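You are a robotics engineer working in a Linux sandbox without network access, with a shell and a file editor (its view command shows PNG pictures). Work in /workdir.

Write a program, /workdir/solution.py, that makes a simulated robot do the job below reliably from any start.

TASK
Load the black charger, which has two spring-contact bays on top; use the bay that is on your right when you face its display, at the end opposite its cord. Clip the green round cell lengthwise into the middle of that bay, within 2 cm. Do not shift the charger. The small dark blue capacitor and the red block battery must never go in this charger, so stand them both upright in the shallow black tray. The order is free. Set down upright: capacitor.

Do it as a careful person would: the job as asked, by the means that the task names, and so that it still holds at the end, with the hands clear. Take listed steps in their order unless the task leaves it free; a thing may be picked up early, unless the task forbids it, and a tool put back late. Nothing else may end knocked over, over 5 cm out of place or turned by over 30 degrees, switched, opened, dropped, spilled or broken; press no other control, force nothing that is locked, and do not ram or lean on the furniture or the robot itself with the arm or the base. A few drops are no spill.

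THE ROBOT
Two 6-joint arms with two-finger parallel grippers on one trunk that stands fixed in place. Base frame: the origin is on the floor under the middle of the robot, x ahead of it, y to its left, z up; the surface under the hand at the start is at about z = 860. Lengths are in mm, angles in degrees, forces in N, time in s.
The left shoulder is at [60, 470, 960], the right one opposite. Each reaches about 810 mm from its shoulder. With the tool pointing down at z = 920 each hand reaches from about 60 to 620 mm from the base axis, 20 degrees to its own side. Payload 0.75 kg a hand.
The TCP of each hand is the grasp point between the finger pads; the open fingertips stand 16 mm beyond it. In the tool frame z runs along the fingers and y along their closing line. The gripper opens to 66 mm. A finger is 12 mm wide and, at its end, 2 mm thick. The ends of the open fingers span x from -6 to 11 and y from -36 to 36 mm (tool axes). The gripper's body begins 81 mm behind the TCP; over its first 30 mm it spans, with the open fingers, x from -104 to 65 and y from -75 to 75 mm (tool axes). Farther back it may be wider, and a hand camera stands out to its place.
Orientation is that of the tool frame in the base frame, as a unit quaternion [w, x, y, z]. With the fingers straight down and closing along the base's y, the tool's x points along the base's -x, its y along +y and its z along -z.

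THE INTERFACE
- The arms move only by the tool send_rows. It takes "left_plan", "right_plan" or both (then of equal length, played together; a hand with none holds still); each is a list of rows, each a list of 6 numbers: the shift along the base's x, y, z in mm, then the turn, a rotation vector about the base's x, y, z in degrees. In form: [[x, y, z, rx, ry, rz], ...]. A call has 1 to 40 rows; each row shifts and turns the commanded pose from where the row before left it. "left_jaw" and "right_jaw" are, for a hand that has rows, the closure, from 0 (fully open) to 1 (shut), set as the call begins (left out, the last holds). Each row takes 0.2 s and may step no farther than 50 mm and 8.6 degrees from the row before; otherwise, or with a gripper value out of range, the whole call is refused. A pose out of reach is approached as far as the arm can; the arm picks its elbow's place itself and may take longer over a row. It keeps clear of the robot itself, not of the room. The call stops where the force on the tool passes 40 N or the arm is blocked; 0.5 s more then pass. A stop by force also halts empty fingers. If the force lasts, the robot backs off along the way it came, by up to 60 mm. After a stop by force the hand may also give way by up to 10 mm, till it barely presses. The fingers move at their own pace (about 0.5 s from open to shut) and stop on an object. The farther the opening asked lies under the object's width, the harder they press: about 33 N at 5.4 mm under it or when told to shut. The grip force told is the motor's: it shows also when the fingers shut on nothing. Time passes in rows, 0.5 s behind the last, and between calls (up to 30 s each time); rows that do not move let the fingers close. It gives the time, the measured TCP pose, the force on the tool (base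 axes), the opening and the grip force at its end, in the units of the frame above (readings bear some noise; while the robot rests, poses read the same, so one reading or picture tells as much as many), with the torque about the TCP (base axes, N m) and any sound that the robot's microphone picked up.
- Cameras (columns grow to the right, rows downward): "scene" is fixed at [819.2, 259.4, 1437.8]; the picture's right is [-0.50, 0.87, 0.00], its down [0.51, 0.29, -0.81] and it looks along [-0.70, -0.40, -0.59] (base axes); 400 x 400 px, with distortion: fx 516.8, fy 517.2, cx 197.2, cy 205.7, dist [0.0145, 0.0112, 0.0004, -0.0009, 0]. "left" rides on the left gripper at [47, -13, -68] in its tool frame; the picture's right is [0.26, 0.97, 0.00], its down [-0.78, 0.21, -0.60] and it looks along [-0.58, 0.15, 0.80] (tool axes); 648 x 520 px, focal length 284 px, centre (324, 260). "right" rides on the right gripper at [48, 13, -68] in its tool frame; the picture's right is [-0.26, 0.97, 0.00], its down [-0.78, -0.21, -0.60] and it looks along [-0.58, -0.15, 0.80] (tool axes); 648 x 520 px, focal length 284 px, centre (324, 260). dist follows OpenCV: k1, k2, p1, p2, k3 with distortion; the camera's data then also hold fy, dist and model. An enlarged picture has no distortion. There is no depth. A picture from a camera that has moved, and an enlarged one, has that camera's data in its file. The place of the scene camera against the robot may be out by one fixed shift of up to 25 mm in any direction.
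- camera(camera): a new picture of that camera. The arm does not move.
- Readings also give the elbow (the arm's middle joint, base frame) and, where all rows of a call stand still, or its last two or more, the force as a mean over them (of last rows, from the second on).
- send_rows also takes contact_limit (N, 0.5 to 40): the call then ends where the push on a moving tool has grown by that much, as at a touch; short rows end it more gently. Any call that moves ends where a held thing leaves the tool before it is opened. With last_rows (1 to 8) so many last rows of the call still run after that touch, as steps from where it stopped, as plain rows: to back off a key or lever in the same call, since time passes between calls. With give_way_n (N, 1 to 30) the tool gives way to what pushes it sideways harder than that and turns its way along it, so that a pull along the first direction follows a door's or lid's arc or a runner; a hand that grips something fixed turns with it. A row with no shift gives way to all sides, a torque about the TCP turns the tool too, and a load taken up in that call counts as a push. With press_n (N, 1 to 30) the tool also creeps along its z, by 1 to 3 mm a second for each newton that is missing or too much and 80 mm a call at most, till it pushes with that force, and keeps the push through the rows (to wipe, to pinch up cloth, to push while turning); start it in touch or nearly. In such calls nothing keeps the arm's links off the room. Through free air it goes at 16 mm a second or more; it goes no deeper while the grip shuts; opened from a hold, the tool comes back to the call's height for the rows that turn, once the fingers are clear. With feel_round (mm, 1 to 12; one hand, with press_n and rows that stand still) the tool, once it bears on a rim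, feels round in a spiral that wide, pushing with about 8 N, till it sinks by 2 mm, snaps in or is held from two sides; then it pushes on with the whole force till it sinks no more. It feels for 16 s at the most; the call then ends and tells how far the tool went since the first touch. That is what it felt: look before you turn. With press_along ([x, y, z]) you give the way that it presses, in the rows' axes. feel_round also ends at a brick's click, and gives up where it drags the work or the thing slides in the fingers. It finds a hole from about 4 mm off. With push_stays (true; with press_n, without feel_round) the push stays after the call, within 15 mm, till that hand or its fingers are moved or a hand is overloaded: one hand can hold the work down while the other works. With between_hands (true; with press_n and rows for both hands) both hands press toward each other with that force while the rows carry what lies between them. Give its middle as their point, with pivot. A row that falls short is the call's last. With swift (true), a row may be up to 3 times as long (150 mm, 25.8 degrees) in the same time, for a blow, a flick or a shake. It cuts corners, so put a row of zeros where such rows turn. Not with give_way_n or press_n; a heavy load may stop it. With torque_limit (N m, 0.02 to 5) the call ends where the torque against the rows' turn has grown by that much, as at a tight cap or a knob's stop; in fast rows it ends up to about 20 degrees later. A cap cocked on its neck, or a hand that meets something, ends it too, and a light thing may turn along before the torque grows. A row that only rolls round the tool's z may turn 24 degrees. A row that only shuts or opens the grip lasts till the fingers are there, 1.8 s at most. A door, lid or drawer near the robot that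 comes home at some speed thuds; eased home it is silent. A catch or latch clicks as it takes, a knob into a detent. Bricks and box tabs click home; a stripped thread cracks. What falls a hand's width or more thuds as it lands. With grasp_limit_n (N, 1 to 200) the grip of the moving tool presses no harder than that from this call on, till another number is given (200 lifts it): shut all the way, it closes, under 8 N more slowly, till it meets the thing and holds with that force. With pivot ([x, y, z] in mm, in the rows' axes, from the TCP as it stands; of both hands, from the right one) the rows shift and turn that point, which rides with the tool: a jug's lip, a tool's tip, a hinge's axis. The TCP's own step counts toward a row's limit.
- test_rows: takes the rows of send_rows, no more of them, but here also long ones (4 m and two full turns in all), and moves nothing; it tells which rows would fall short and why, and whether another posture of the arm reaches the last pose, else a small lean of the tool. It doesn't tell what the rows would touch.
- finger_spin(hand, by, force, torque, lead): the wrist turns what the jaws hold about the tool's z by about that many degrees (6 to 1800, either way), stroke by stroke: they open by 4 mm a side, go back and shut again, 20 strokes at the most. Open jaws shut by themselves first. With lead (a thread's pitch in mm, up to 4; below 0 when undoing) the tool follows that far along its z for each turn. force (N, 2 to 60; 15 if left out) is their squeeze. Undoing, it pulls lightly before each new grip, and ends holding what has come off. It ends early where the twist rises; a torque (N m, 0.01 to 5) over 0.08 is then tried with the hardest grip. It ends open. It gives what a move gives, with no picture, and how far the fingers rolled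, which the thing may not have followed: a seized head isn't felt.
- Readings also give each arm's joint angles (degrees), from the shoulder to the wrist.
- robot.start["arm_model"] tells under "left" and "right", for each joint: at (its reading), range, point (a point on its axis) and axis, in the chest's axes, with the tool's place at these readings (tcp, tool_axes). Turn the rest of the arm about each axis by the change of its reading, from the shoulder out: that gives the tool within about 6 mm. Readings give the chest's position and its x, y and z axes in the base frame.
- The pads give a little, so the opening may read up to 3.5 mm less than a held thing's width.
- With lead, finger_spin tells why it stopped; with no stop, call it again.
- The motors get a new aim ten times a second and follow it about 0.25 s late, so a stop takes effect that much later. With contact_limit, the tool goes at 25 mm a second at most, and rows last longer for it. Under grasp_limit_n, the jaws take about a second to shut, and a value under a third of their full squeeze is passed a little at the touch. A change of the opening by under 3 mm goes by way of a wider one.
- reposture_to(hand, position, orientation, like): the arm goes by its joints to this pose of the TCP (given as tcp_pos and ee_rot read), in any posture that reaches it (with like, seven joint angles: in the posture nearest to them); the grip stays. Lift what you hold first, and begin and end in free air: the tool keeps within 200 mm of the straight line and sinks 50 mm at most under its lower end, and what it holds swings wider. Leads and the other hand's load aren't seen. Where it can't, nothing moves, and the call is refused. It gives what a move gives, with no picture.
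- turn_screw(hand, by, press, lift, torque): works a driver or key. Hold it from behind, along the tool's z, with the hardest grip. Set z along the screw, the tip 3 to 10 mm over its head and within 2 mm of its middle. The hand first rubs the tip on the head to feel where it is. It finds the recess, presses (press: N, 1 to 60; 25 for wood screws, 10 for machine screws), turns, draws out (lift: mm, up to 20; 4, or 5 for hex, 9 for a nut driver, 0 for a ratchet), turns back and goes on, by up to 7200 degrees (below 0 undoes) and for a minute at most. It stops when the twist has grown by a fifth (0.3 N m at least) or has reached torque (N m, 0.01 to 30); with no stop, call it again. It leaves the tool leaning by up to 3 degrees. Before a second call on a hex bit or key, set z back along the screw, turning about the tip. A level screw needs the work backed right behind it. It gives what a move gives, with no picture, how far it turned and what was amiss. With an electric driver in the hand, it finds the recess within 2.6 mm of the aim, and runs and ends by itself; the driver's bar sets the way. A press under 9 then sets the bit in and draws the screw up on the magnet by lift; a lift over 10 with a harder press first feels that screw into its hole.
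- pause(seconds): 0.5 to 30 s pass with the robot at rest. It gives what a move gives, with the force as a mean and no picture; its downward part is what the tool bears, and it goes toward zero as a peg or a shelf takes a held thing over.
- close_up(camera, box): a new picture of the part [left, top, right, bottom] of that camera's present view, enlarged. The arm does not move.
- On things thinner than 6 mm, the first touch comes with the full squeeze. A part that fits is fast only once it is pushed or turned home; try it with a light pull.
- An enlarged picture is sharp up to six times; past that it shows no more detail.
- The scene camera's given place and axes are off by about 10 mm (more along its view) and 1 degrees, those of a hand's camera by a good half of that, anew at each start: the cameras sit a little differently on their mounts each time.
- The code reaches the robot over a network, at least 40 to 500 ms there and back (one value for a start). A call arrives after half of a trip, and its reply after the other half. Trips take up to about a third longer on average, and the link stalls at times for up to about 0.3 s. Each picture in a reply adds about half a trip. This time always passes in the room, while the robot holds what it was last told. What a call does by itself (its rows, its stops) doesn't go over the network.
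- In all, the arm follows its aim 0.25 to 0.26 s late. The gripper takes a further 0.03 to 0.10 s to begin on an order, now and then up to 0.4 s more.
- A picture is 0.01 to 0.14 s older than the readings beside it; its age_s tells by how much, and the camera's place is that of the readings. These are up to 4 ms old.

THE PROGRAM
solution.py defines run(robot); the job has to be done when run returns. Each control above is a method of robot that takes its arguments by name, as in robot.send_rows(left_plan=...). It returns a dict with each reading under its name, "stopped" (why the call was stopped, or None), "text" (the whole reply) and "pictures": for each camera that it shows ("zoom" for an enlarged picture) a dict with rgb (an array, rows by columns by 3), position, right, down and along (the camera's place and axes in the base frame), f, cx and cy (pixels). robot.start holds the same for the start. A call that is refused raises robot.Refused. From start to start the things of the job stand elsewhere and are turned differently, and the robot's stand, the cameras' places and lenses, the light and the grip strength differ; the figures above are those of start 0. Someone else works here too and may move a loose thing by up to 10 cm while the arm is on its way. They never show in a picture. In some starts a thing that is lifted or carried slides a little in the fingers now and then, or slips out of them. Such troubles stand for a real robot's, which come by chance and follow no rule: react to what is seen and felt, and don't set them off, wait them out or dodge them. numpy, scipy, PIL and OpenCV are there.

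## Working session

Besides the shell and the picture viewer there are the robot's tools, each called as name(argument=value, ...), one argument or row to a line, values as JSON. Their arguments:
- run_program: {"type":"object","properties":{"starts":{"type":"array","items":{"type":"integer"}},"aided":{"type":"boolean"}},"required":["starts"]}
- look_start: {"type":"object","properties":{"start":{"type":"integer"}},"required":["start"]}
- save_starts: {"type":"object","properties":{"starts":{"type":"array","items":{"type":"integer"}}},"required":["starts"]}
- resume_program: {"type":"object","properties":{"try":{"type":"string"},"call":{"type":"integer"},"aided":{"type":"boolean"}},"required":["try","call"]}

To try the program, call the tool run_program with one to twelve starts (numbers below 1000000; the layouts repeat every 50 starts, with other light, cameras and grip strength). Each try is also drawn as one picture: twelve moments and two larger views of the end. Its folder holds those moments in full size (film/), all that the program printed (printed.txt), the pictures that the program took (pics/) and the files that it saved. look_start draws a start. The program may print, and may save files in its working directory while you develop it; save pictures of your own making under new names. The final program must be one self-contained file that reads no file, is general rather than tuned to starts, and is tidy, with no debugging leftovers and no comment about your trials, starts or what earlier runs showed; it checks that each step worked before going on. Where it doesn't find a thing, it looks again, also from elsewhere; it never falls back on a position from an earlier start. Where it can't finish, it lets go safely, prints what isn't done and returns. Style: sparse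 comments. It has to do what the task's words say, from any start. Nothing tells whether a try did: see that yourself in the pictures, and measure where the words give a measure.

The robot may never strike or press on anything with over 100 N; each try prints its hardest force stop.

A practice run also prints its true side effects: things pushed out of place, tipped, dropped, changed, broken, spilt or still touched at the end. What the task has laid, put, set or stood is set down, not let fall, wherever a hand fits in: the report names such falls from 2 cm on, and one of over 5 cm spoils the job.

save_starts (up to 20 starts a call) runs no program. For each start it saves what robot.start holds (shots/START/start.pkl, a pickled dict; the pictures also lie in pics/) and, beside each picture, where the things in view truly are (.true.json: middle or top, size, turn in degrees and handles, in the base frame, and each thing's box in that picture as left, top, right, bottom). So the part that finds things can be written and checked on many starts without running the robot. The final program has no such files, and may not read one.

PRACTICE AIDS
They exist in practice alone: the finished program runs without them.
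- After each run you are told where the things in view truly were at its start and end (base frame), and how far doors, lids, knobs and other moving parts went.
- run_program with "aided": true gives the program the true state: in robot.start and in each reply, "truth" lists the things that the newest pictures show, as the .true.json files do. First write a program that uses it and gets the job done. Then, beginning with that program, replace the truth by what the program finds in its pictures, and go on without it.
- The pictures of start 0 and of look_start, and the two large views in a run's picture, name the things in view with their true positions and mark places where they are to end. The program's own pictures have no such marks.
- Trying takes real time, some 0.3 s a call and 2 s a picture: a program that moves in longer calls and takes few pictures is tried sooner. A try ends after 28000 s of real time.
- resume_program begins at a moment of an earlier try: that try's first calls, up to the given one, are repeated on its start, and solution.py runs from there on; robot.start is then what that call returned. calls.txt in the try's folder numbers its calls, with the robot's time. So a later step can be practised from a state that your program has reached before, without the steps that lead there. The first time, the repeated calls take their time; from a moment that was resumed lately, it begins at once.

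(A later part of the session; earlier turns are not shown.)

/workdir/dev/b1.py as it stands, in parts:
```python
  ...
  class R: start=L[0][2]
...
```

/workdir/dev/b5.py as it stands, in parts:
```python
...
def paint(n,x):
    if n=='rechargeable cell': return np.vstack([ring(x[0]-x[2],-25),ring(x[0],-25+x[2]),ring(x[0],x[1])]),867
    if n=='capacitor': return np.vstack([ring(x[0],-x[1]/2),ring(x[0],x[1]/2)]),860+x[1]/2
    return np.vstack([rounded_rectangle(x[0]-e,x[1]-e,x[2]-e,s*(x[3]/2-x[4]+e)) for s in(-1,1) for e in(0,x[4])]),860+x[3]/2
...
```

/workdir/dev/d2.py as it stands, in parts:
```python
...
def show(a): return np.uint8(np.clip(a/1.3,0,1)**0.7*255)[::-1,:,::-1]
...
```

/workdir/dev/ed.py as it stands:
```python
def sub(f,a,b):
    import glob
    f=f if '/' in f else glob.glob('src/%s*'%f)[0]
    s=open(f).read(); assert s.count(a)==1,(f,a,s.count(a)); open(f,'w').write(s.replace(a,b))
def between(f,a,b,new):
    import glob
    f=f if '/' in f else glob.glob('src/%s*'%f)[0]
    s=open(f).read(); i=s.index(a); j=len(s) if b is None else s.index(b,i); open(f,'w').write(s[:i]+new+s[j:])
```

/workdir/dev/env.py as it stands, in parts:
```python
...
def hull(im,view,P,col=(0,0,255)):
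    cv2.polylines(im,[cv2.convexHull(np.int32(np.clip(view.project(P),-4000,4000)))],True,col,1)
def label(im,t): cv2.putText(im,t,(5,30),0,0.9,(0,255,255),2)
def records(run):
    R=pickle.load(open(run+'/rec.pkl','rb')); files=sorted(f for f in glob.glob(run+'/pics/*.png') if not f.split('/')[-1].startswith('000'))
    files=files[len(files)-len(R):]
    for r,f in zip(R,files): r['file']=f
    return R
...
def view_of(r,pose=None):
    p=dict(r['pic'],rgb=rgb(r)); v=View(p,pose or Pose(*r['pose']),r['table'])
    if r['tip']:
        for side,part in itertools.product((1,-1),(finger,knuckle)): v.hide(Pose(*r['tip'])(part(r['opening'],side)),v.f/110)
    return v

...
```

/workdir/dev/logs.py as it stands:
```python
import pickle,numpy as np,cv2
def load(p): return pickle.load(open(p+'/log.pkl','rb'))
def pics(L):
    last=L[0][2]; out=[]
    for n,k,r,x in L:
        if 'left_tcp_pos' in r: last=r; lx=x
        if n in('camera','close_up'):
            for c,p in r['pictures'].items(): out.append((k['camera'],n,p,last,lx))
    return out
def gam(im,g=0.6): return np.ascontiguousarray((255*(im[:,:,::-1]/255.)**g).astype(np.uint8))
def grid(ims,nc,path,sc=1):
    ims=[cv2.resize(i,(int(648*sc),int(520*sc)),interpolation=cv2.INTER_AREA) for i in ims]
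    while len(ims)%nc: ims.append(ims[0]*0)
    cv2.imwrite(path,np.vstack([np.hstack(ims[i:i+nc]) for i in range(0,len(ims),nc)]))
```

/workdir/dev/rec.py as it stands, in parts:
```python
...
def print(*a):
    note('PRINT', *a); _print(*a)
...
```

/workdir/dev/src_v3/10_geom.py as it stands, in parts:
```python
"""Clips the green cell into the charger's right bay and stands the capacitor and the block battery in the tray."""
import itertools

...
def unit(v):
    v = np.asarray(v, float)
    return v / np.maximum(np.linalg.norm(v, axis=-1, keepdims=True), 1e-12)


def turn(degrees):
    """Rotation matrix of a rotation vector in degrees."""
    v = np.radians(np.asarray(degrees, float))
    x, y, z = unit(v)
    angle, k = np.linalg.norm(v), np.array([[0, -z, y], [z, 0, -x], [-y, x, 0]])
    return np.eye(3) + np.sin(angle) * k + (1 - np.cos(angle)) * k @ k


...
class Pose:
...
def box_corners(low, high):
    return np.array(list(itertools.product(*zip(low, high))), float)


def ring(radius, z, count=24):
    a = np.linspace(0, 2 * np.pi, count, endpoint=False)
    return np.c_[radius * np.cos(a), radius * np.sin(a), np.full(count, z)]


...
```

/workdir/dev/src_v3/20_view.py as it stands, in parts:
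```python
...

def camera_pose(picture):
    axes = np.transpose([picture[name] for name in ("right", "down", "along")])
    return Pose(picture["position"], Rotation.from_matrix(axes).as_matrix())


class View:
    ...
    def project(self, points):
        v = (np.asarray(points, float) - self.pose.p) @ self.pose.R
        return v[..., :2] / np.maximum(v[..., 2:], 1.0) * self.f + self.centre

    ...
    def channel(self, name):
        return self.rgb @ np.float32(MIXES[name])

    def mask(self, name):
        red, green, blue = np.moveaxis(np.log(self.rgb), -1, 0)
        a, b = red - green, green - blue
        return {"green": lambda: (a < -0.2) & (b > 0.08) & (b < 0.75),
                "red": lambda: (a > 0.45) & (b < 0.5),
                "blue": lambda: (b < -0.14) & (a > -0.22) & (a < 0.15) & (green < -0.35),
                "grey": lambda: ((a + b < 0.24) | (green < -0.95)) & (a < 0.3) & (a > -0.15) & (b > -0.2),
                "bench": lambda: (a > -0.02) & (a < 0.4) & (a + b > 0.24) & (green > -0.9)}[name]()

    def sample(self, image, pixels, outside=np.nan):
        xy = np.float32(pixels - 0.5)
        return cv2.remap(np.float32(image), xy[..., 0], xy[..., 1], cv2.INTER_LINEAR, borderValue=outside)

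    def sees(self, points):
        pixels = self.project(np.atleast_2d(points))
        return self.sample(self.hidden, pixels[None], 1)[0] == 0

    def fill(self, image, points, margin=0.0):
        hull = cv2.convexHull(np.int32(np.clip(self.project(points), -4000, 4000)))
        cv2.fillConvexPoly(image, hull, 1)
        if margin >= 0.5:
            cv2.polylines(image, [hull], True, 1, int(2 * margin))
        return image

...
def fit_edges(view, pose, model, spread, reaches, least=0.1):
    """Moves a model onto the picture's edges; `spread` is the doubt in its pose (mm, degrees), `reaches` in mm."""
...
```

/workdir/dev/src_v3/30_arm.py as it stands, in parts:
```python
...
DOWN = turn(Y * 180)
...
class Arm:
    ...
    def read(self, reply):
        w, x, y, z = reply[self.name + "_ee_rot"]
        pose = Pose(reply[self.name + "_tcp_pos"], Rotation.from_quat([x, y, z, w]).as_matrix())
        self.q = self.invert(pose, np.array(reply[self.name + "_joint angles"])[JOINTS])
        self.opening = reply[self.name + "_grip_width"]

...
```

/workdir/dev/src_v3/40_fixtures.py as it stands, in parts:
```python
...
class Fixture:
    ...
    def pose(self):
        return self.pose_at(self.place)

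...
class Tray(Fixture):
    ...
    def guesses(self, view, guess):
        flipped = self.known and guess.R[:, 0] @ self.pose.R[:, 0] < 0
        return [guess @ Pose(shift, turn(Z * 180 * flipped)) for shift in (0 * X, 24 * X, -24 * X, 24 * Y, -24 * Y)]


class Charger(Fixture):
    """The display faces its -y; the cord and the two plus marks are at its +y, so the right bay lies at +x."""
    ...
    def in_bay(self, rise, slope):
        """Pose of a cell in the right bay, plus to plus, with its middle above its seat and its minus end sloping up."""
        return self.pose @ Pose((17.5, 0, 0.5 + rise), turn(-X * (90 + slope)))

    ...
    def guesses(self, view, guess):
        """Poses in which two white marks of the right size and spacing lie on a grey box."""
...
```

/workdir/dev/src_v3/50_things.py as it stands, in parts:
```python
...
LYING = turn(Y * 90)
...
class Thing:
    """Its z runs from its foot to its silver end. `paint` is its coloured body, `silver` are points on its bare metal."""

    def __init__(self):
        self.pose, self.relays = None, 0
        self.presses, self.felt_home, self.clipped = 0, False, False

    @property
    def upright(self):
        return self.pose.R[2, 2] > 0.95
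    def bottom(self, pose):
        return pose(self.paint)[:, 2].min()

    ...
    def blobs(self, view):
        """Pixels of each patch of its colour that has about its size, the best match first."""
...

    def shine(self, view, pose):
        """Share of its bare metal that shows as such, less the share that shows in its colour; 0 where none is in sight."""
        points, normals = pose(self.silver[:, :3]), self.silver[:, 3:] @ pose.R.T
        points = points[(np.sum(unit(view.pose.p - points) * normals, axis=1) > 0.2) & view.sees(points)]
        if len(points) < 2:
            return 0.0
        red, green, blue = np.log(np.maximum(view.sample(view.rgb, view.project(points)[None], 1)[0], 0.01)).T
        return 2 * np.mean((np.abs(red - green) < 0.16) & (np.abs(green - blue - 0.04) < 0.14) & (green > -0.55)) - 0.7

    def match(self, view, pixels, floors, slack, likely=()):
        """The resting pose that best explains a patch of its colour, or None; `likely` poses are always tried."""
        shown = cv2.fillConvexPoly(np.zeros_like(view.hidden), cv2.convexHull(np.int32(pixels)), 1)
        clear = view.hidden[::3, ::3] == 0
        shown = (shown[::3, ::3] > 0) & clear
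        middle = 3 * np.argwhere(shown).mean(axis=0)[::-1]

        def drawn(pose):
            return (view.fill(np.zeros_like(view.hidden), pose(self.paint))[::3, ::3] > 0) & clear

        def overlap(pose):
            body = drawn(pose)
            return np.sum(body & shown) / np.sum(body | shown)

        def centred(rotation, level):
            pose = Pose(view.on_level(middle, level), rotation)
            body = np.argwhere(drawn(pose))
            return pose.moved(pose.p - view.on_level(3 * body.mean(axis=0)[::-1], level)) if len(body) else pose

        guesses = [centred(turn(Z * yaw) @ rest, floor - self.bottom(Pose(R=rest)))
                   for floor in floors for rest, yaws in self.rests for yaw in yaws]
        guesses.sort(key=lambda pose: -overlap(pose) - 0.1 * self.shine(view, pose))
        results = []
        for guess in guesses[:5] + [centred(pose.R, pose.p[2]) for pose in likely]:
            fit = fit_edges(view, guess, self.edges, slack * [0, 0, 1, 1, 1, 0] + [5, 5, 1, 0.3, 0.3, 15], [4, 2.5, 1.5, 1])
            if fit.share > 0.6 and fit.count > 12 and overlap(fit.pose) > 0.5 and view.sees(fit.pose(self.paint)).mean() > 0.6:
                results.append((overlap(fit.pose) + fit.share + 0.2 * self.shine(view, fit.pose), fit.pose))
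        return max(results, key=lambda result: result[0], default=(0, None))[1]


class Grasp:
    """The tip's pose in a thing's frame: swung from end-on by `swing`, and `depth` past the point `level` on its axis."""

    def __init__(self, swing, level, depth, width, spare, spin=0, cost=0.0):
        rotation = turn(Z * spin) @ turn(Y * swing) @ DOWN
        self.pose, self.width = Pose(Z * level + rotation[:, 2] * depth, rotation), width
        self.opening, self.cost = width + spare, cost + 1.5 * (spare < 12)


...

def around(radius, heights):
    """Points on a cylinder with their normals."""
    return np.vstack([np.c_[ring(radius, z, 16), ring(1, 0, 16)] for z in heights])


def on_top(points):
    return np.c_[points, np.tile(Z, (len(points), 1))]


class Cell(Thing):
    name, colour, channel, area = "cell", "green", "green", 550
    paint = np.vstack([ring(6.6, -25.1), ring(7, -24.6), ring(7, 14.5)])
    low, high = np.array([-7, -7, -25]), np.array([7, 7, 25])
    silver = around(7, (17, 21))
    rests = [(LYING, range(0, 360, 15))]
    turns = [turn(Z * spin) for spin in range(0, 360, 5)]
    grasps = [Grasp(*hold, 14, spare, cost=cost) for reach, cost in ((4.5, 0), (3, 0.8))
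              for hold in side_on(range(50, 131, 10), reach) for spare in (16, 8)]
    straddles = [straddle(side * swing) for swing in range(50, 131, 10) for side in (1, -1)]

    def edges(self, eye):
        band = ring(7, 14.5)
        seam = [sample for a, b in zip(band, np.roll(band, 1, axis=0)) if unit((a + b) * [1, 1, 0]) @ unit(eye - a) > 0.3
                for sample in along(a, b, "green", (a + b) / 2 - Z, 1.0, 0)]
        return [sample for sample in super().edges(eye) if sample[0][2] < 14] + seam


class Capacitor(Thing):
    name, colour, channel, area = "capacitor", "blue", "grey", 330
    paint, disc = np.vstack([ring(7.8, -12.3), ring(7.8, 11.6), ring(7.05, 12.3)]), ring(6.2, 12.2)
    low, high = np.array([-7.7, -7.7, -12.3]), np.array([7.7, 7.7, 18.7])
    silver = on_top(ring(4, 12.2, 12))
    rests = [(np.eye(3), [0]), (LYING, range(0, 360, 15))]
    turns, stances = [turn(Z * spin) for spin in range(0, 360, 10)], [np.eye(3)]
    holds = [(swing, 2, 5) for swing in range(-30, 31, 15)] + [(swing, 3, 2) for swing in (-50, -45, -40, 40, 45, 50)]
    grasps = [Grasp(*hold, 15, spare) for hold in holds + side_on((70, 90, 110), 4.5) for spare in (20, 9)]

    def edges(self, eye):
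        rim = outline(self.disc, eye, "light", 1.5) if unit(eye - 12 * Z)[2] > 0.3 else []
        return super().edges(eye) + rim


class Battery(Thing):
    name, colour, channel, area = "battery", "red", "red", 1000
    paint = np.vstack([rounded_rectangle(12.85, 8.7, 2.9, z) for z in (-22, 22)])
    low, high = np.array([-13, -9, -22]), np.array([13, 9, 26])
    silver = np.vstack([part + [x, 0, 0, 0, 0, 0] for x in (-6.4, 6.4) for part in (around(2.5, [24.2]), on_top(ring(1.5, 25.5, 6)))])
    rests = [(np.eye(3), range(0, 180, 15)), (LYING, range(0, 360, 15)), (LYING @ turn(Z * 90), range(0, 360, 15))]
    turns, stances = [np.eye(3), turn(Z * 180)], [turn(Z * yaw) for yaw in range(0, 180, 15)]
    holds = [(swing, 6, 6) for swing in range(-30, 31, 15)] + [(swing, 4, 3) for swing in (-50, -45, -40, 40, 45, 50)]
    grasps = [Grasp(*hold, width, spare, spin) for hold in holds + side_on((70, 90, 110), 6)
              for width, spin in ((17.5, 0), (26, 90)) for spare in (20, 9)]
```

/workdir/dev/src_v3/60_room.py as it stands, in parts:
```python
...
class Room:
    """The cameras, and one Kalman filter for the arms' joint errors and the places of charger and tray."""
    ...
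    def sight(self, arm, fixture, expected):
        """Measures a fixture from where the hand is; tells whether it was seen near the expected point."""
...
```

View /workdir/pics/show.png

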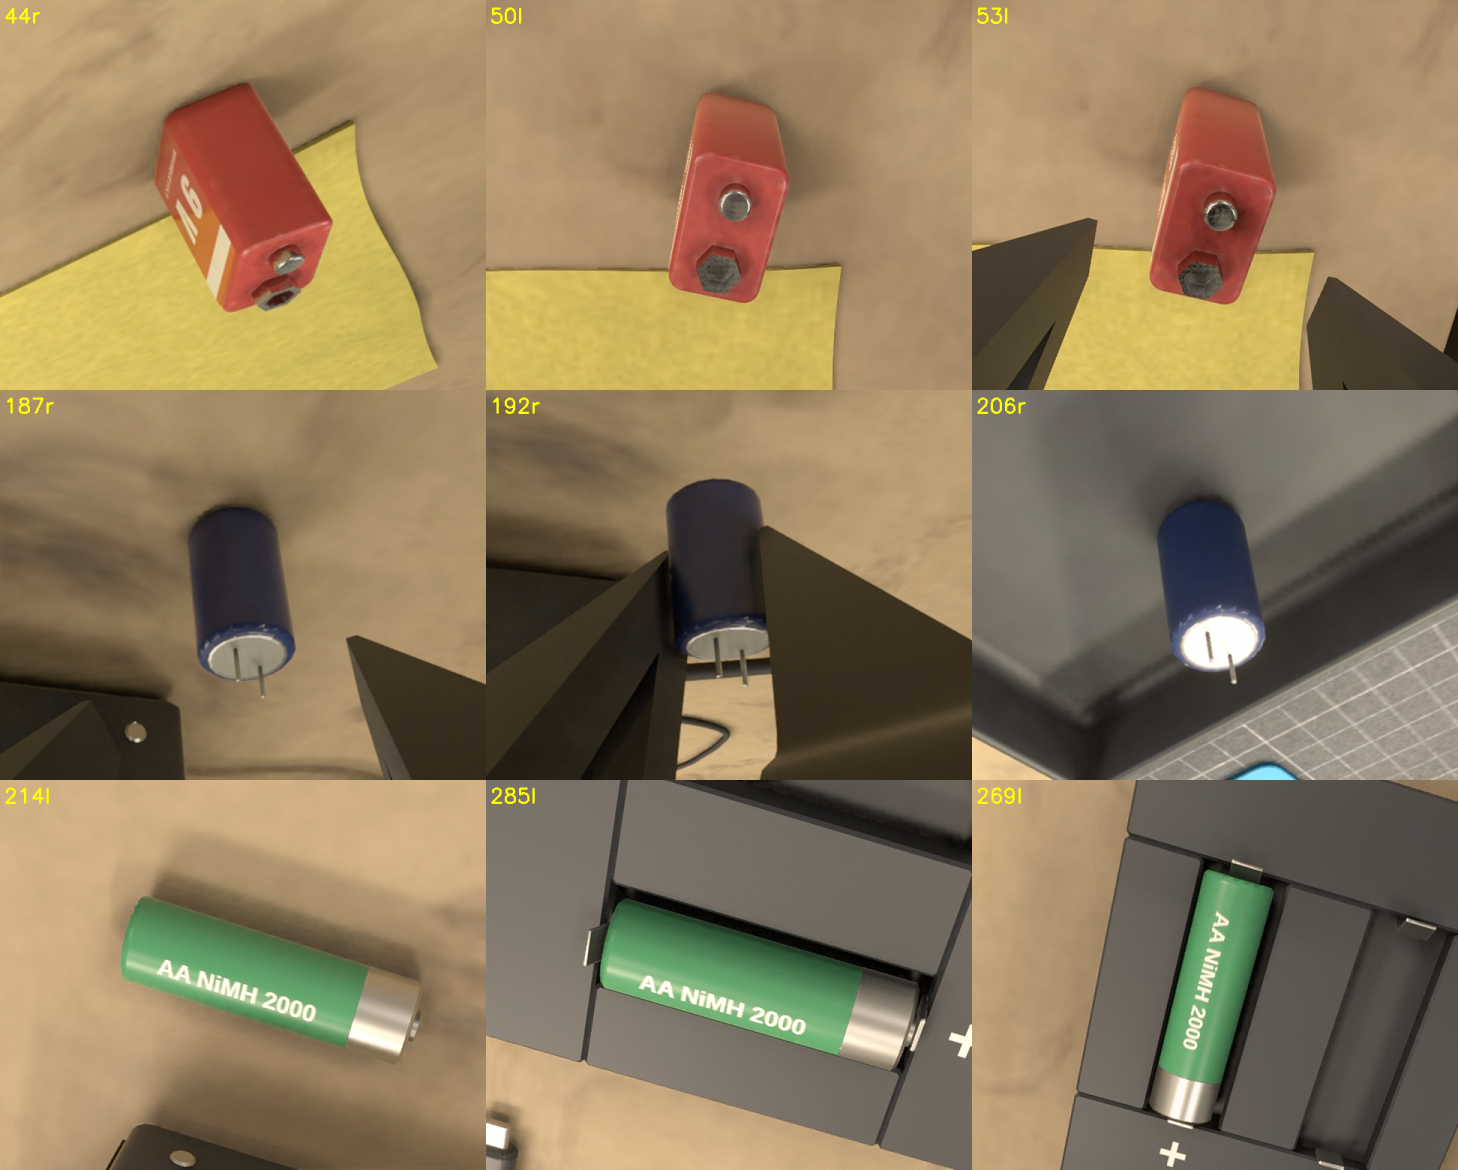

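```bash
cd /workdir && cat > dev/f1.py <<'E'
# collects fitted poses (true direction) of the things in recorded zoom views
exec(open('dev/env.py').read())
import os
from multiprocessing import Pool
NM={'cell':'rechargeable cell','capacitor':'capacitor','battery':'block battery'}
def job(run):
    out=[]
    try: R=records(run); notes=open(run+'/notes.txt').read().splitlines()
    except Exception: return out
    spots={(int(l.split()[1]),l.split()[3]) for l in notes if l.startswith('spot') and l.split()[4]=='True' and l.split()[2]!='scene'}
    room=Room.__new__(Room); room.charger,room.tray=Charger(),Tray(); room.charger.known=room.tray.known=True
    seen=set()
    for r in R:
        for T in (Cell(),Capacitor(),Battery()):
            if r['zoom'] and (r['n'],T.name) in spots and NM[T.name] in r['truth']:
                t=r['truth'][NM[T.name]]; key=(T.name,tuple(t['centre']),tuple(np.round(r['pose'][0]/8)))
                if key in seen: continue
                seen.add(key)
                v=view_of(r); room.charger.place,room.tray.place=r['state'][24:27],r['state'][27:30]
                for b in T.blobs(v)[:1]:
                    floors=room.floors(v,b.mean(axis=0)); deck=room.charger.floor in floors
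                    p=T.match(v,b,floors,np.array([1,1,1,.3,.3,.3])+np.array([0,0,3,8,8,0])*deck,[room.charger.in_bay(*x) for x in ((0,0),(5.5,14),(3.5,-7))]*(deck and T.name=='cell'))
                    if p is not None: out.append(dict(run=run,n=r['n'],name=T.name,p=(p.p,p.R),truth=t,deck=deck,r={k:x for k,x in r.items() if k!='truth'}))
    return out
runs=[r for a in sys.argv[2:] for r in sorted(glob.glob('runs/%s*'%a))]
with Pool(2) as P: D=sum(P.map(job,runs,1),[])
pickle.dump(D,open(sys.argv[1],'wb')); print(len(D))
E
time OMP_NUM_THREADS=1 python3 dev/f1.py dev/ends1.pkl 019 025 026
```

```text
743
real	3m15.107s
user	6m1.138s
sys	0m1.470s
```

```bash
cd /workdir && cat > dev/f2.py <<'E'
exec(open('dev/env.py').read())
TH={'cell':Cell(),'capacitor':Capacitor(),'battery':Battery()}
def twin(T,p): return p@Pose((0,0,T.paint[:,2].min()+T.paint[:,2].max()),turn(X*180))
def load(files):
    D=sum([pickle.load(open(f,'rb')) for f in files],[]); out=[]
    for d in D:
        T=TH[d['name']]; p=Pose(*d['p']); t=d['truth']
        if d['name']=='cell': want=turn(Z*t['yaw'])@Y; kind='deck' if d['deck'] else 'bench'
        elif t['tilt']<20: want=Z; kind='up'
        elif t['tilt']>160: want=-Z; kind='down'
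        else: want=turn(Z*t['yaw'])@Y; kind='lying'
        if abs(p.R[:,2]@want)<0.8: print('odd',d['run'],d['n'],d['name'],p.R[:,2],t); continue
        d['flipped']=p.R[:,2]@want<0
        d['pose']=twin(T,p) if d['flipped'] else p; d['kind']=kind; d['T']=T
        if d['name']=='cell' and np.linalg.norm((d['pose'].p-t['centre'])[:2])>8: print('far',d['run'],d['n'],d['pose'].p-t['centre'])
        out.append(d)
    return out
if __name__=='__main__':
    D=load(sys.argv[1:])
    import collections
    print(collections.Counter((d['name'],d['kind'],bool(d['flipped'])) for d in D))
E
python3 dev/f2.py dev/ends1.pkl
```

```text
far runs/019_start1 342 [ -0.01 -13.78   3.17]
far runs/019_start1 373 [  1.19 -14.51   1.67]
far runs/019_start1 376 [  0.7  -15.72   1.9 ]
far runs/019_start1 380 [  1.46 -13.72   6.3 ]
far runs/019_start1 385 [  0.   -12.95   3.85]
far runs/019_start1 410 [ -0.92 -14.08   2.63]
far runs/019_start1 420 [ -0.29 -14.06   3.59]
far runs/019_start1 428 [ -0.03 -13.12   4.23]
far runs/019_start1 433 [ -1.79 -12.49   3.81]
far runs/019_start1 455 [ -0.86 -14.82   3.19]
far runs/019_start1 471 [  1.16 -14.89   1.8 ]
far runs/019_start1 474 [  0.45 -16.18   2.07]
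far runs/019_start1 478 [  0.97 -13.35   5.17]
far runs/019_start1 483 [  0.76 -14.35   4.42]
far runs/019_start1 506 [ -0.36 -14.53   3.46]
far runs/019_start1 516 [  0.12 -14.     4.31]
far runs/019_start1 524 [  0.64 -12.92   4.97]
far runs/019_start1 529 [  0.52 -13.6    3.98]
far runs/019_start1 551 [ -0.55 -14.78   3.73]
far runs/019_start5 218 [ 3.9  -7.55  0.76]
far runs/019_start5 228 [ 4.23 -7.64  1.76]
far runs/019_start5 236 [ 4.38 -6.86  2.59]
far runs/019_start5 263 [ 3.43 -7.28 -0.33]
far runs/019_start5 277 [ 4.34 -7.14 -0.74]
far runs/019_start5 318 [ 2.74 -8.69  1.1 ]
far runs/019_start5 337 [ 3.26 -7.49  0.17]
far runs/019_start5 350 [ 2.68 -9.04  2.61]
far runs/019_start5 401 [ 4.05 -8.74 -1.2 ]
far runs/019_start5 406 [ 4.49 -6.93 -0.67]
far runs/019_start6 45 [14.56  5.71 -2.53]
far runs/019_start6 88 [13.16  3.74 -3.64]
far runs/019_start6 150 [13.85  4.61 -3.48]
far runs/019_start6 179 [12.96  3.11 -2.33]
far runs/019_start6 182 [13.94  4.09  0.55]
far runs/019_start6 186 [13.52  3.84 -0.37]
far runs/019_start6 207 [10.56  1.5  -0.27]
far runs/019_start6 212 [11.31  2.3   0.64]
far runs/019_start6 217 [11.45  1.04  0.49]
far runs/019_start6 225 [11.42  1.79  0.61]
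far runs/019_start6 228 [12.32  1.6   1.49]
far runs/019_start6 252 [10.26  1.21  1.27]
far runs/019_start6 266 [10.74  1.39 -0.63]
far runs/019_start6 271 [10.62  1.51 -0.2 ]
far runs/019_start6 285 [10.6   3.15  0.06]
far runs/019_start6 290 [ 9.59  3.07 -0.15]
far runs/019_start6 312 [10.45  2.62 -0.33]
far runs/019_start6 316 [9.83 1.3  0.83]
far runs/019_start6 319 [9.09 1.76 0.71]
far runs/019_start6 322 [9.55 1.99 0.26]
far runs/019_start6 342 [10.77  0.98  0.59]
far runs/019_start6 356 [10.32  0.12 -1.46]
far runs/019_start6 361 [11.22  0.98 -0.88]
far runs/019_start6 375 [10.5   2.45 -0.1 ]
far runs/019_start6 378 [ 9.81  2.9  -1.64]
far runs/019_start6 402 [ 9.71  0.41 -2.84]
far runs/019_start6 422 [10.6   0.78 -1.27]
far runs/019_start6 435 [10.88  0.76 -0.5 ]
far runs/019_start6 440 [10.14  0.2  -1.12]
far runs/019_start6 460 [10.13  3.46 -1.99]
odd runs/019_start7 104 battery [ 0.45 -0.89 -0.  ] {'name': 'block battery', 'centre': [343.0, -9.0, 873.0], 'size': [26.0, 18.0, 48.0], 'yaw': 88.0, 'tilt': 90, 'foot_top_z': [860.0, 886.0]}
odd runs/019_start7 107 battery [ 0.45 -0.89 -0.  ] {'name': 'block battery', 'centre': [343.0, -9.0, 873.0], 'size': [26.0, 18.0, 48.0], 'yaw': 88.0, 'tilt': 90, 'foot_top_z': [860.0, 886.0]}
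odd runs/019_start7 112 battery [ 0.44 -0.9   0.  ] {'name': 'block battery', 'centre': [343.0, -9.0, 873.0], 'size': [26.0, 18.0, 48.0], 'yaw': 88.0, 'tilt': 90, 'foot_top_z': [860.0, 886.0]}
odd runs/019_start7 128 battery [-0.55 -0.83  0.  ] {'name': 'block battery', 'centre': [299.0, -3.0, 873.0], 'size': [26.0, 18.0, 48.0], 'yaw': -124.0, 'tilt': 90, 'foot_top_z': [860.0, 886.0]}
odd runs/019_start7 131 battery [-0.56 -0.83 -0.  ] {'name': 'block battery', 'centre': [299.0, -3.0, 873.0], 'size': [26.0, 18.0, 48.0], 'yaw': -124.0, 'tilt': 90, 'foot_top_z': [860.0, 886.0]}
far runs/019_start7 133 [8.85 4.85 2.47]
odd runs/019_start7 136 battery [-0.56 -0.83 -0.  ] {'name': 'block battery', 'centre': [299.0, -3.0, 873.0], 'size': [26.0, 18.0, 48.0], 'yaw': -124.0, 'tilt': 90, 'foot_top_z': [860.0, 886.0]}
odd runs/019_start7 157 battery [-0.08 -1.   -0.01] {'name': 'block battery', 'centre': [278.0, -4.0, 873.0], 'size': [26.0, 18.0, 48.0], 'yaw': -95.0, 'tilt': 90, 'foot_top_z': [860.0, 886.0]}
odd runs/019_start7 160 battery [-0.08 -1.   -0.01] {'name': 'block battery', 'centre': [278.0, -4.0, 873.0], 'size': [26.0, 18.0, 48.0], 'yaw': -95.0, 'tilt': 90, 'foot_top_z': [860.0, 886.0]}
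far runs/019_start7 162 [8.4  8.91 4.14]
odd runs/019_start7 165 battery [-0.08 -1.   -0.01] {'name': 'block battery', 'centre': [278.0, -4.0, 873.0], 'size': [26.0, 18.0, 48.0], 'yaw': -95.0, 'tilt': 90, 'foot_top_z': [860.0, 886.0]}
far runs/019_start8 40 [ 9.57 -3.1  -2.11]
far runs/019_start8 138 [ 9.02 -5.9  -0.64]
far runs/019_start8 169 [ 7.94 -3.16 -2.98]
far runs/019_start8 172 [ 8.58 -4.52 -0.41]
far runs/019_start8 175 [ 8.58 -3.62 -1.88]
far runs/019_start8 204 [ 6.5  -4.77 -1.73]
far runs/019_start8 235 [ 7.42 -3.51 -0.05]
far runs/019_start8 352 [ 7.9  -3.62 -0.6 ]
far runs/019_start9 43 [-6.87  9.66 -2.72]
far runs/019_start9 84 [-9.68  8.88 -2.22]
far runs/019_start9 178 [-7.22  8.87 -2.44]
far runs/019_start9 181 [-5.67 10.84  0.58]
far runs/019_start9 184 [-7.06  9.99 -0.43]
far runs/019_start9 207 [-11.58  11.54   0.38]
far runs/019_start9 222 [-11.53  11.38  -0.07]
far runs/019_start9 226 [15.42 14.84 -1.75]
far runs/019_start9 231 [15.8  13.03 -1.2 ]
far runs/019_start9 255 [-11.46  10.21  -1.09]
far runs/019_start9 274 [15.79 12.42  0.46]
far runs/019_start9 277 [16.48 12.71  0.18]
far runs/019_start9 280 [16.08 12.06 -1.47]
far runs/025_start33 44 [ 6.93  5.63 -0.49]
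far runs/025_start33 74 [ 7.95 -2.24 -1.89]
far runs/025_start33 78 [ 8.63 -4.04 -2.67]
far runs/025_start33 83 [ 8.08 -3.69 -3.5 ]
far runs/026_start11 39 [ 8.05 -2.86 -2.66]
far runs/026_start11 148 [ 7.58 -2.69 -3.19]
far runs/026_start11 151 [ 8.52 -1.11 -0.65]
far runs/026_start11 176 [ 7.22 -5.37 -1.42]
far runs/026_start11 181 [ 7.33 -6.02  1.02]
far runs/026_start11 201 [ 7.03 -6.19  1.49]
far runs/026_start11 219 [ 7.   -5.87 -0.58]
far runs/026_start11 229 [ 6.85 -5.37  0.48]
far runs/026_start16 43 [ 7.44  3.46 -2.67]
far runs/026_start17 145 [ 6.94  4.8  -1.56]
far runs/026_start17 219 [4.7  7.17 2.58]
far runs/026_start17 237 [3.31 7.97 1.73]
far runs/026_start17 257 [ 5.53  7.36 -2.56]
far runs/026_start17 272 [ 5.63  7.09 -2.18]
far runs/026_start17 298 [ 5.45  8.43 -3.69]
far runs/026_start17 344 [ 5.93  7.76 -1.99]
far runs/026_start17 359 [ 6.11  7.55 -2.09]
far runs/026_start18 38 [ 2.33  9.32 -0.57]
Counter({('cell', 'deck', False): 195, ('capacitor', 'up', False): 193, ('battery', 'up', False): 168, ('cell', 'bench', False): 127, ('cell', 'deck', True): 32, ('battery', 'lying', False): 7, ('battery', 'lying', True): 6, ('cell', 'bench', True): 4, ('battery', 'down', True): 2})
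```

```bash
cd /workdir && cat > dev/f3.py <<'E'
import sys; ARG=sys.argv[1:]; __name__='x'
exec(open('dev/f2.py').read().replace("print('far'","0 and print('far'").replace("print('odd'","0 and print('odd'"))
D=load(ARG)
METAL={'cell':np.vstack([ring(6,17),ring(6,23)]),'capacitor':np.vstack([ring(4.5,13.5),ring(4.5,18.5)]),'battery':box_corners((-10,-3,23),(10,3,26))}
def detail(T,view,pose,ths):
    scale=view.scale(pose.p); blank=np.zeros_like(view.hidden)
    region=view.fill(blank.copy(),pose(METAL[T.name]))>0
    body=view.fill(blank.copy(),pose(T.paint)); k=np.ones((int(scale)*2+1,)*2,np.uint8)
    facing=unit(view.pose.p-pose.p)@pose.R[:,2]>0
    shade=cv2.dilate(body,k)>(cv2.erode(body,k) if facing else 0)
    region&=~shade&(cv2.dilate(view.hidden,k)==0)
    if view.g is None:
        L=cv2.GaussianBlur(np.log(view.channel('light')+0.1),(0,0),0.3*scale); view.g=np.hypot(*np.gradient(L))*scale
    g=view.g[region]
    return region.sum()/scale**2,[np.mean(g>t) if len(g) else np.nan for t in ths]
ths=[0.03,0.05,0.08,0.12,0.2]
rows=[]
for d in D:
    v=view_of(d['r']); v.g=None; T=d['T']
    rows.append((d['name'],d['kind'],d['run'],d['n'],detail(T,v,d['pose'],ths),detail(T,v,twin(T,d['pose']),ths),v.scale(d['pose'].p)))
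pickle.dump(rows,open('dev/f3.pkl','wb'))
for key in sorted({r[:2] for r in rows}):
    S=[r for r in rows if r[:2]==key]; print(key,len(S),'scale',np.percentile([r[6] for r in S],[0,50,100]))
    for k,nm in ((4,'true'),(5,'twin')):
        A=np.array([r[k][1] for r in S if r[k][0]>12])
        if len(A):
            print('  ',nm,len(A),'area',np.percentile([r[k][0] for r in S],[5,50,95]))
            for i,t in enumerate(ths): print('      ',t,np.percentile(A[:,i],[0,2,10,50,90,98,100]))
E
time python3 dev/f3.py dev/ends1.pkl
```

```text
('battery', 'down') 2 scale [6.83 6.93 7.02]
   twin 2 area [195.02 199.6  204.18]
       0.03 [0.02 0.02 0.02 0.02 0.02 0.02 0.02]
       0.05 [0. 0. 0. 0. 0. 0. 0.]
       0.08 [0. 0. 0. 0. 0. 0. 0.]
       0.12 [0. 0. 0. 0. 0. 0. 0.]
       0.2 [0. 0. 0. 0. 0. 0. 0.]
('battery', 'lying') 13 scale [5.43 5.57 6.6 ]
   true 4 area [  0.     0.   207.48]
       0.03 [0.87 0.88 0.89 0.93 0.94 0.94 0.94]
       0.05 [0.69 0.69 0.71 0.81 0.86 0.87 0.87]
       0.08 [0.62 0.62 0.63 0.69 0.71 0.71 0.71]
       0.12 [0.53 0.53 0.53 0.57 0.58 0.58 0.58]
       0.2 [0.36 0.37 0.38 0.44 0.46 0.47 0.47]
   twin 11 area [  0.    75.61 210.56]
       0.03 [0.03 0.04 0.06 0.86 0.96 0.99 0.99]
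       0.05 [0.01 0.01 0.01 0.46 0.69 0.76 0.77]
       0.08 [0.   0.   0.   0.15 0.27 0.28 0.28]
       0.12 [0.   0.   0.   0.01 0.05 0.06 0.06]
       0.2 [0. 0. 0. 0. 0. 0. 0.]
('battery', 'up') 168 scale [3.57 6.57 7.82]
   true 167 area [ 57.39 176.04 199.88]
       0.03 [0.66 0.74 0.83 0.93 0.97 0.98 0.99]
       0.05 [0.63 0.66 0.74 0.85 0.92 0.96 0.97]
       0.08 [0.47 0.58 0.62 0.72 0.86 0.91 0.94]
       0.12 [0.37 0.43 0.49 0.62 0.76 0.85 0.9 ]
       0.2 [0.24 0.26 0.32 0.47 0.61 0.7  0.78]
   twin 3 area [0.   0.   4.25]
       0.03 [0.89 0.9  0.91 0.99 1.   1.   1.  ]
       0.05 [0.8  0.8  0.83 0.97 0.99 1.   1.  ]
       0.08 [0.68 0.69 0.73 0.94 0.95 0.95 0.95]
       0.12 [0.55 0.56 0.59 0.75 0.83 0.85 0.85]
       0.2 [0.21 0.22 0.25 0.4  0.52 0.54 0.55]
('capacitor', 'up') 193 scale [ 4.12  8.33 11.02]
   true 192 area [52.4  80.59 95.52]
       0.03 [0.28 0.33 0.37 0.51 0.7  0.94 0.97]
       0.05 [0.26 0.29 0.32 0.4  0.5  0.82 0.91]
       0.08 [0.17 0.21 0.27 0.34 0.41 0.64 0.79]
       0.12 [0.09 0.14 0.22 0.3  0.36 0.5  0.74]
       0.2 [0.02 0.09 0.16 0.24 0.29 0.34 0.67]
   twin 40 area [ 0.    0.   26.89]
       0.03 [0.56 0.82 0.95 1.   1.   1.   1.  ]
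       0.05 [0.24 0.52 0.86 0.97 1.   1.   1.  ]
       0.08 [0.09 0.34 0.69 0.84 0.96 1.   1.  ]
       0.12 [0.01 0.23 0.52 0.67 0.88 0.91 0.94]
       0.2 [0.   0.08 0.33 0.47 0.62 0.75 0.78]
('cell', 'bench') 131 scale [5.49 6.97 8.69]
   true 130 area [ 28.46  89.44 144.02]
       0.03 [0.26 0.71 0.77 0.87 0.96 0.98 0.99]
       0.05 [0.15 0.56 0.62 0.75 0.91 0.93 0.98]
       0.08 [0.11 0.31 0.49 0.62 0.79 0.85 0.9 ]
       0.12 [0.01 0.14 0.33 0.51 0.66 0.74 0.77]
       0.2 [0.   0.01 0.16 0.32 0.47 0.57 0.62]
   twin 125 area [ 24.74  86.38 152.45]
       0.03 [0.   0.01 0.12 0.38 0.75 0.83 0.95]
       0.05 [0.   0.   0.   0.18 0.53 0.68 0.87]
       0.08 [0.   0.   0.   0.06 0.31 0.42 0.69]
       0.12 [0.   0.   0.   0.   0.16 0.26 0.51]
       0.2 [0.   0.   0.   0.   0.03 0.14 0.26]
('cell', 'deck') 227 scale [6.37 7.12 9.34]
   true 224 area [ 24.62  83.46 148.58]
       0.03 [0.   0.06 0.55 0.93 0.97 0.98 0.99]
       0.05 [0.   0.   0.4  0.89 0.95 0.96 0.97]
       0.08 [0.   0.   0.31 0.82 0.9  0.94 0.95]
       0.12 [0.   0.   0.23 0.72 0.84 0.88 0.9 ]
       0.2 [0.   0.   0.15 0.49 0.65 0.69 0.77]
   twin 227 area [ 32.56  90.75 157.13]
       0.03 [0.   0.   0.02 0.37 0.89 0.96 0.96]
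       0.05 [0.   0.   0.   0.27 0.8  0.93 0.94]
       0.08 [0.   0.   0.   0.23 0.67 0.89 0.9 ]
       0.12 [0.   0.   0.   0.2  0.53 0.83 0.84]
       0.2 [0.   0.   0.   0.17 0.36 0.62 0.72]
real	0m26.735s
user	0m26.254s
sys	0m0.664s
```

```bash
cd /workdir && cat > dev/f4.py <<'E'
import sys; ARG=sys.argv[1:]; __name__='x'
exec(open('dev/f2.py').read().replace("print('far'","0 and print('far'").replace("print('odd'","0 and print('odd'"))
D=load(ARG); rows=pickle.load(open('dev/f3.pkl','rb'))
ims=[]
for kind in ('bench','deck'):
    out=[]
    for d,r in zip(D,rows):
        if r[:2]!=('cell',kind): continue
        v=view_of(d['r']); T=d['T']; s=T.shine(v,d['pose'])-T.shine(v,twin(T,d['pose']))
        e=lambda x:0 if x[0]<1 else (min(x[1][3]/0.5,1)*2-1)*min(x[0]/40,1)
        out.append((s,e(r[4])-e(r[5])))
        if out[-1][1]<0.3 and kind=='bench' or out[-1][1]<-0.6 and '019' not in d['run']:
            im=gam(rgb(d['r']),0.7); hull(im,v,d['pose'](T.body)); label(im,'%s %d %.1f %.1f'%(d['run'][5:],d['n'],*out[-1])); ims.append(im)
    out=np.array(out); print(kind,'shine',np.percentile(out[:,0],[0,2,5,10,50]),'detail',np.percentile(out[:,1],[0,2,5,10,50]),'sum',np.percentile(out.sum(1),[0,2,5,10,50]))
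print(len(ims)); grid(ims[:12],4,'pics/show.png',0.6)
E
python3 dev/f4.py dev/ends1.pkl
```

```text
bench shine [-0.7   0.58  0.78  1.    1.17] detail [-0.94 -0.13  0.14  0.73  1.8 ] sum [-1.64  1.    1.36  1.8   3.01]
deck shine [-1.67 -1.67 -1.43 -0.33  1.43] detail [-2.   -2.   -1.18 -0.91  1.14] sum [-3.65 -3.28 -2.54  0.02  2.44]
15
```

View /workdir/pics/show.png

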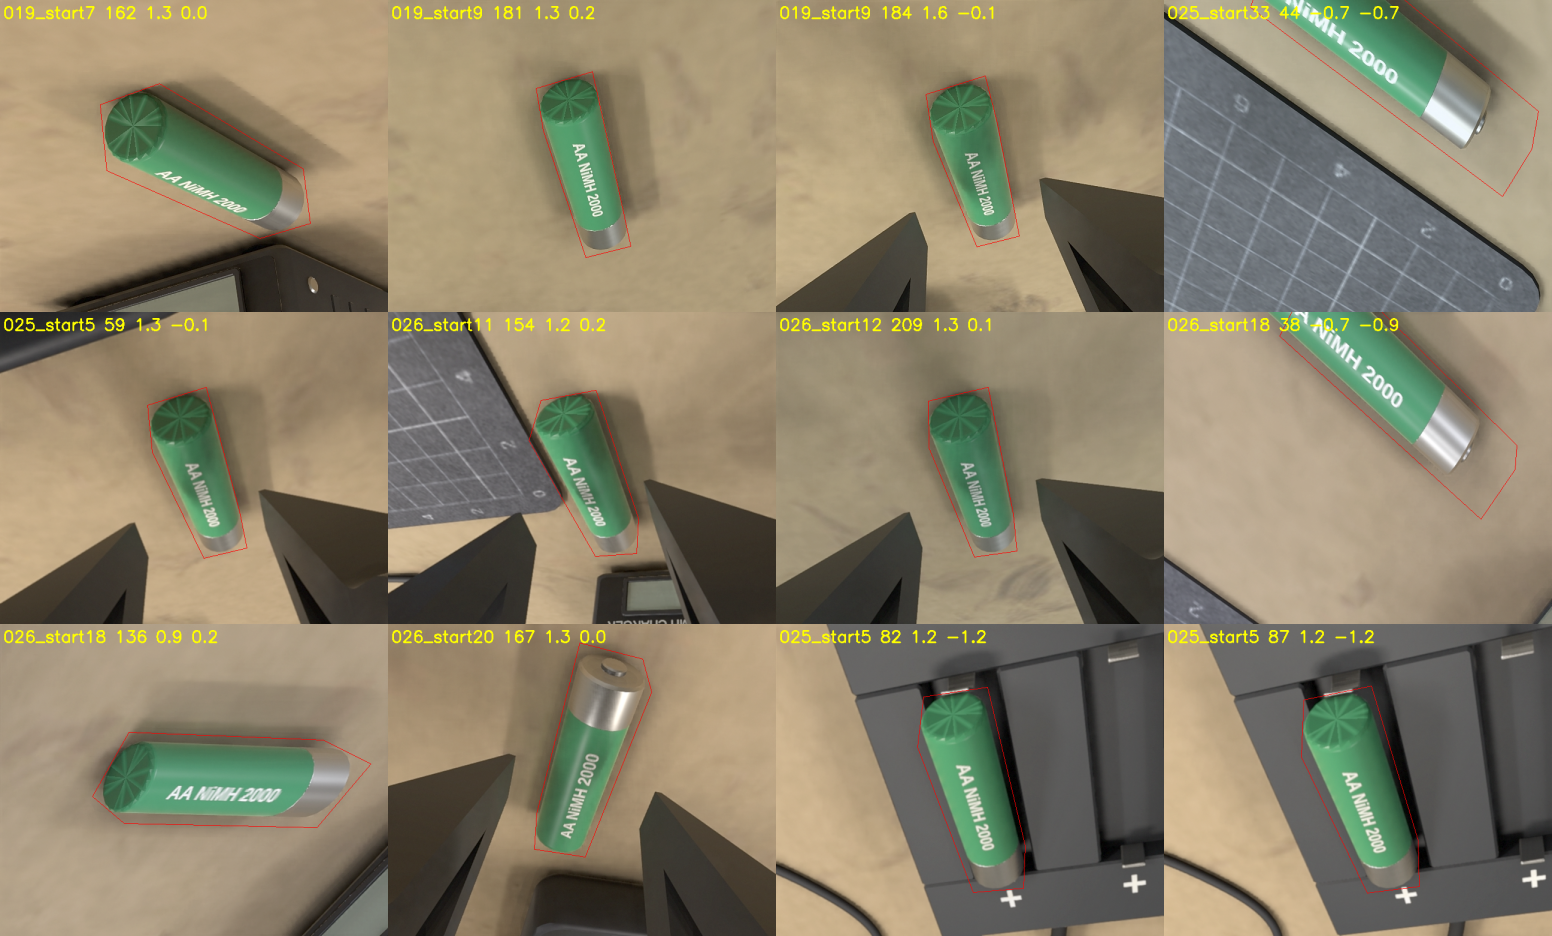

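```bash
cd /workdir && cp -r src dev/src_v4 && cat > dev/p1.py <<'E'
exec(open('dev/ed.py').read())
between('50','    def shine(self','    def match(self','''    def shine(self, view, pose):
        """How well the parts without its colour show as such; 0 where none is in sight."""
        points, normals = pose(self.bare[:, :3]), self.bare[:, 3:] @ pose.R.T
        points = points[(np.sum(unit(view.pose.p - points) * normals, axis=1) > 0.25) & view.sees(points)]
        if len(points) < 2:
            return 0.0
        colours = view.sample(view.rgb, view.project(points)[None], 1)
        return 2 * np.mean(coloured("pale", colours) if isinstance(self, Cell) else ~coloured(self.colour, colours)) - 0.9

    def glitter(self, view, pose):
        """How much fine detail shows where its metal stands out; 0 where that is out of sight."""
        scale = view.scale(pose.p)
        metal, body = (view.fill(np.zeros_like(view.hidden), pose(part)) for part in (self.metal, self.paint))
        rim, facing = np.ones((int(scale) * 2 + 1,) * 2, np.uint8), (view.pose.p - pose.p) @ pose.R[:, 2] > 0
        metal = (metal > 0) & (cv2.dilate(body | view.hidden, rim) <= cv2.erode(body, rim) * facing)
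        busy = np.sum(view.detail[metal] * scale > 0.12) / max(metal.sum(), 1)
        return (2 * min(busy / self.detail, 1) - 1) * min(metal.sum() / scale ** 2 / 40, 1)

''')
between('50','        guesses.sort(key','class Grasp','''        guesses.sort(key=lambda pose: -overlap(pose) - 0.05 * self.shine(view, pose))
        results = []
        for guess in guesses[:6] + [centred(pose.R, pose.p[2]) for pose in likely]:
            fit = fit_edges(view, guess, self.edges, slack * [0, 0, 1, 1, 1, 0] + [5, 5, 1, 0.3, 0.3, 15], [4, 2.5, 1.5, 1])
            pose = fit.pose
            if fit.share > 0.6 and fit.count > 12 and overlap(pose) > 0.5 and view.sees(pose(self.paint)).mean() > 0.6:
                expected = sum(np.linalg.norm(pose.p - p.p) < 8 and pose.R[:, 2] @ p.R[:, 2] > 0.9 for p in [*likely, self.pose] if p)
                results.append((overlap(pose) + fit.share + 0.15 * (self.shine(view, pose) + self.glitter(view, pose) + expected), pose))
        return max(results, key=lambda result: result[0], default=(0, None))[1]


''')
sub('50','''`paint` is its coloured body, `silver` are points on its bare metal."""''','''`paint` is its coloured body, `metal` what stands out of that,
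    and `bare` are points, with their normals, that don't have its colour."""''')
sub('50','''    silver = around(7, (17, 21))
''','''    bare = np.vstack([np.c_[ring(7, z, 16), ring(1, 0, 16)] for z in (17, 21)])
    metal, detail = np.vstack([ring(6, 17), ring(6, 23)]), 0.5
''')
sub('50','''    silver = on_top(ring(4, 12.2, 12))
''','''    bare = facing(Z, ring(4, 12.2, 12))
    metal, detail = np.vstack([ring(4.5, 13.5), ring(4.5, 18.5)]), 0.2
''')
between('50','    silver = np.vstack([part','    turns, stances = [np.eye(3), turn','''    bare = np.vstack([facing(Z, ring(1.5, 25.5, 4) + X * x) for x in (-6.4, 6.4)]
                     + [facing(side, np.linspace((-8, 0, 16), (8, 0, 16), 8) + 8.7 * side) for side in (Y, -Y)])
    metal, detail = box_corners((-10, -3, 23), (10, 3, 26)), 0.4
    rests = [(rest, range(0, 180, 15)) for rest in (np.eye(3), DOWN)] + [(LYING @ turn(Z * spin), range(0, 360, 15)) for spin in (0, 90)]
''')
between('50','def around(','class Cell','''def facing(normal, points):
    return np.c_[points, np.tile(normal, (len(points), 1))]


''')
sub('50','rim, facing = np.ones','rim, in_front = np.ones'); sub('50','rim) * facing)','rim) * in_front)')
sub('50','''        return pose(self.paint)[:, 2].min()''','''        return pose(np.vstack([self.paint, self.metal]))[:, 2].min()''')
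between('20','    def mask(self','    def sample(','''    def mask(self, name):
        return coloured(name, self.rgb)

    @functools.cached_property
    def detail(self):
        """How fast the brightness changes from pixel to pixel."""
        return np.hypot(*np.gradient(cv2.GaussianBlur(np.log(self.channel("light") + 0.1), (0, 0), 2)))

''')
sub('20','def camera_pose(','''def coloured(name, rgb):
    """Which of these white-balanced colours are of the named kind."""
    red, green, blue = np.moveaxis(np.log(rgb), -1, 0)
    a, b = red - green, green - blue
    return {"green": lambda: (a < -0.2) & (b > 0.08) & (b < 0.75),
            "red": lambda: (a > 0.45) & (b < 0.5),
            "blue": lambda: (b < -0.14) & (a > -0.22) & (a < 0.15) & (green < -0.35),
            "pale": lambda: (np.abs(a) < 0.16) & (np.abs(b - 0.04) < 0.14) & (green > -0.55),
            "grey": lambda: ((a + b < 0.24) | (green < -0.95)) & (a < 0.3) & (a > -0.15) & (b > -0.2),
            "bench": lambda: (a > -0.02) & (a < 0.4) & (a + b > 0.24) & (green > -0.9)}[name]()


def camera_pose(''')
sub('10','import itertools','import functools\nimport itertools')
E
python3 dev/p1.py && cat > dev/f5.py <<'E'
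import sys; ARG=sys.argv[1:]; __name__='x'
exec(open('dev/f2.py').read().replace("print('far'","0 and print('far'").replace("print('odd'","0 and print('odd'"))
D=load(ARG); out={}
ims=[]
for d in D:
    v=view_of(d['r']); T=d['T']; w=twin(T,d['pose'])
    o=(T.shine(v,d['pose'])-T.shine(v,w),T.glitter(v,d['pose'])-T.glitter(v,w))
    out.setdefault((d['name'],d['kind']),[]).append(o)
    if d['name']=='battery' and (d['kind']!='up' or sum(o)<0.8):
        im=gam(rgb(d['r']),0.7); hull(im,v,d['pose'](T.paint)); label(im,'%s %d %.1f %.1f'%(d['run'][5:],d['n'],*o))
        for u in v.project(d['pose'](T.bare[:,:3])): cv2.circle(im,tuple(np.int32(u)),2,(255,0,0),-1)
        ims.append(im)
for k,o in out.items():
    o=np.array(o); print(k,len(o),'shine',np.percentile(o[:,0],[0,2,10,50]),'glitter',np.percentile(o[:,1],[0,2,10,50]),'sum',np.percentile(o.sum(1),[0,2,10,50]))
print(len(ims)); grid(ims[:16],4,'pics/show.png',0.55)
E
python3 dev/f5.py dev/ends1.pkl
```

```text
('cell', 'bench') 131 shine [-0.9   0.52  1.    1.33] glitter [-0.93 -0.19  0.77  1.79] sum [-1.83  0.98  1.9   3.06]
('capacitor', 'up') 193 shine [0.  1.1 1.1 1.1] glitter [-1.03  0.06  0.36  1.  ] sum [0.06 1.16 1.46 2.1 ]
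('battery', 'up') 168 shine [0.   0.03 0.6  1.1 ] glitter [-0.04  0.7   0.95  1.  ] sum [-0.04  0.78  1.6   2.1 ]
('cell', 'deck') 227 shine [-1.67 -1.67 -0.33  1.43] glitter [-2.   -2.   -0.98  1.17] sum [-3.67 -3.31  0.02  2.5 ]
('battery', 'lying') 13 shine [1. 1. 1. 2.] glitter [0.73 0.75 0.81 1.  ] sum [2.   2.   2.   2.81]
('battery', 'down') 2 shine [0.9  0.92 1.01 1.45] glitter [1. 1. 1. 1.] sum [1.9  1.92 2.01 2.45]
19
```

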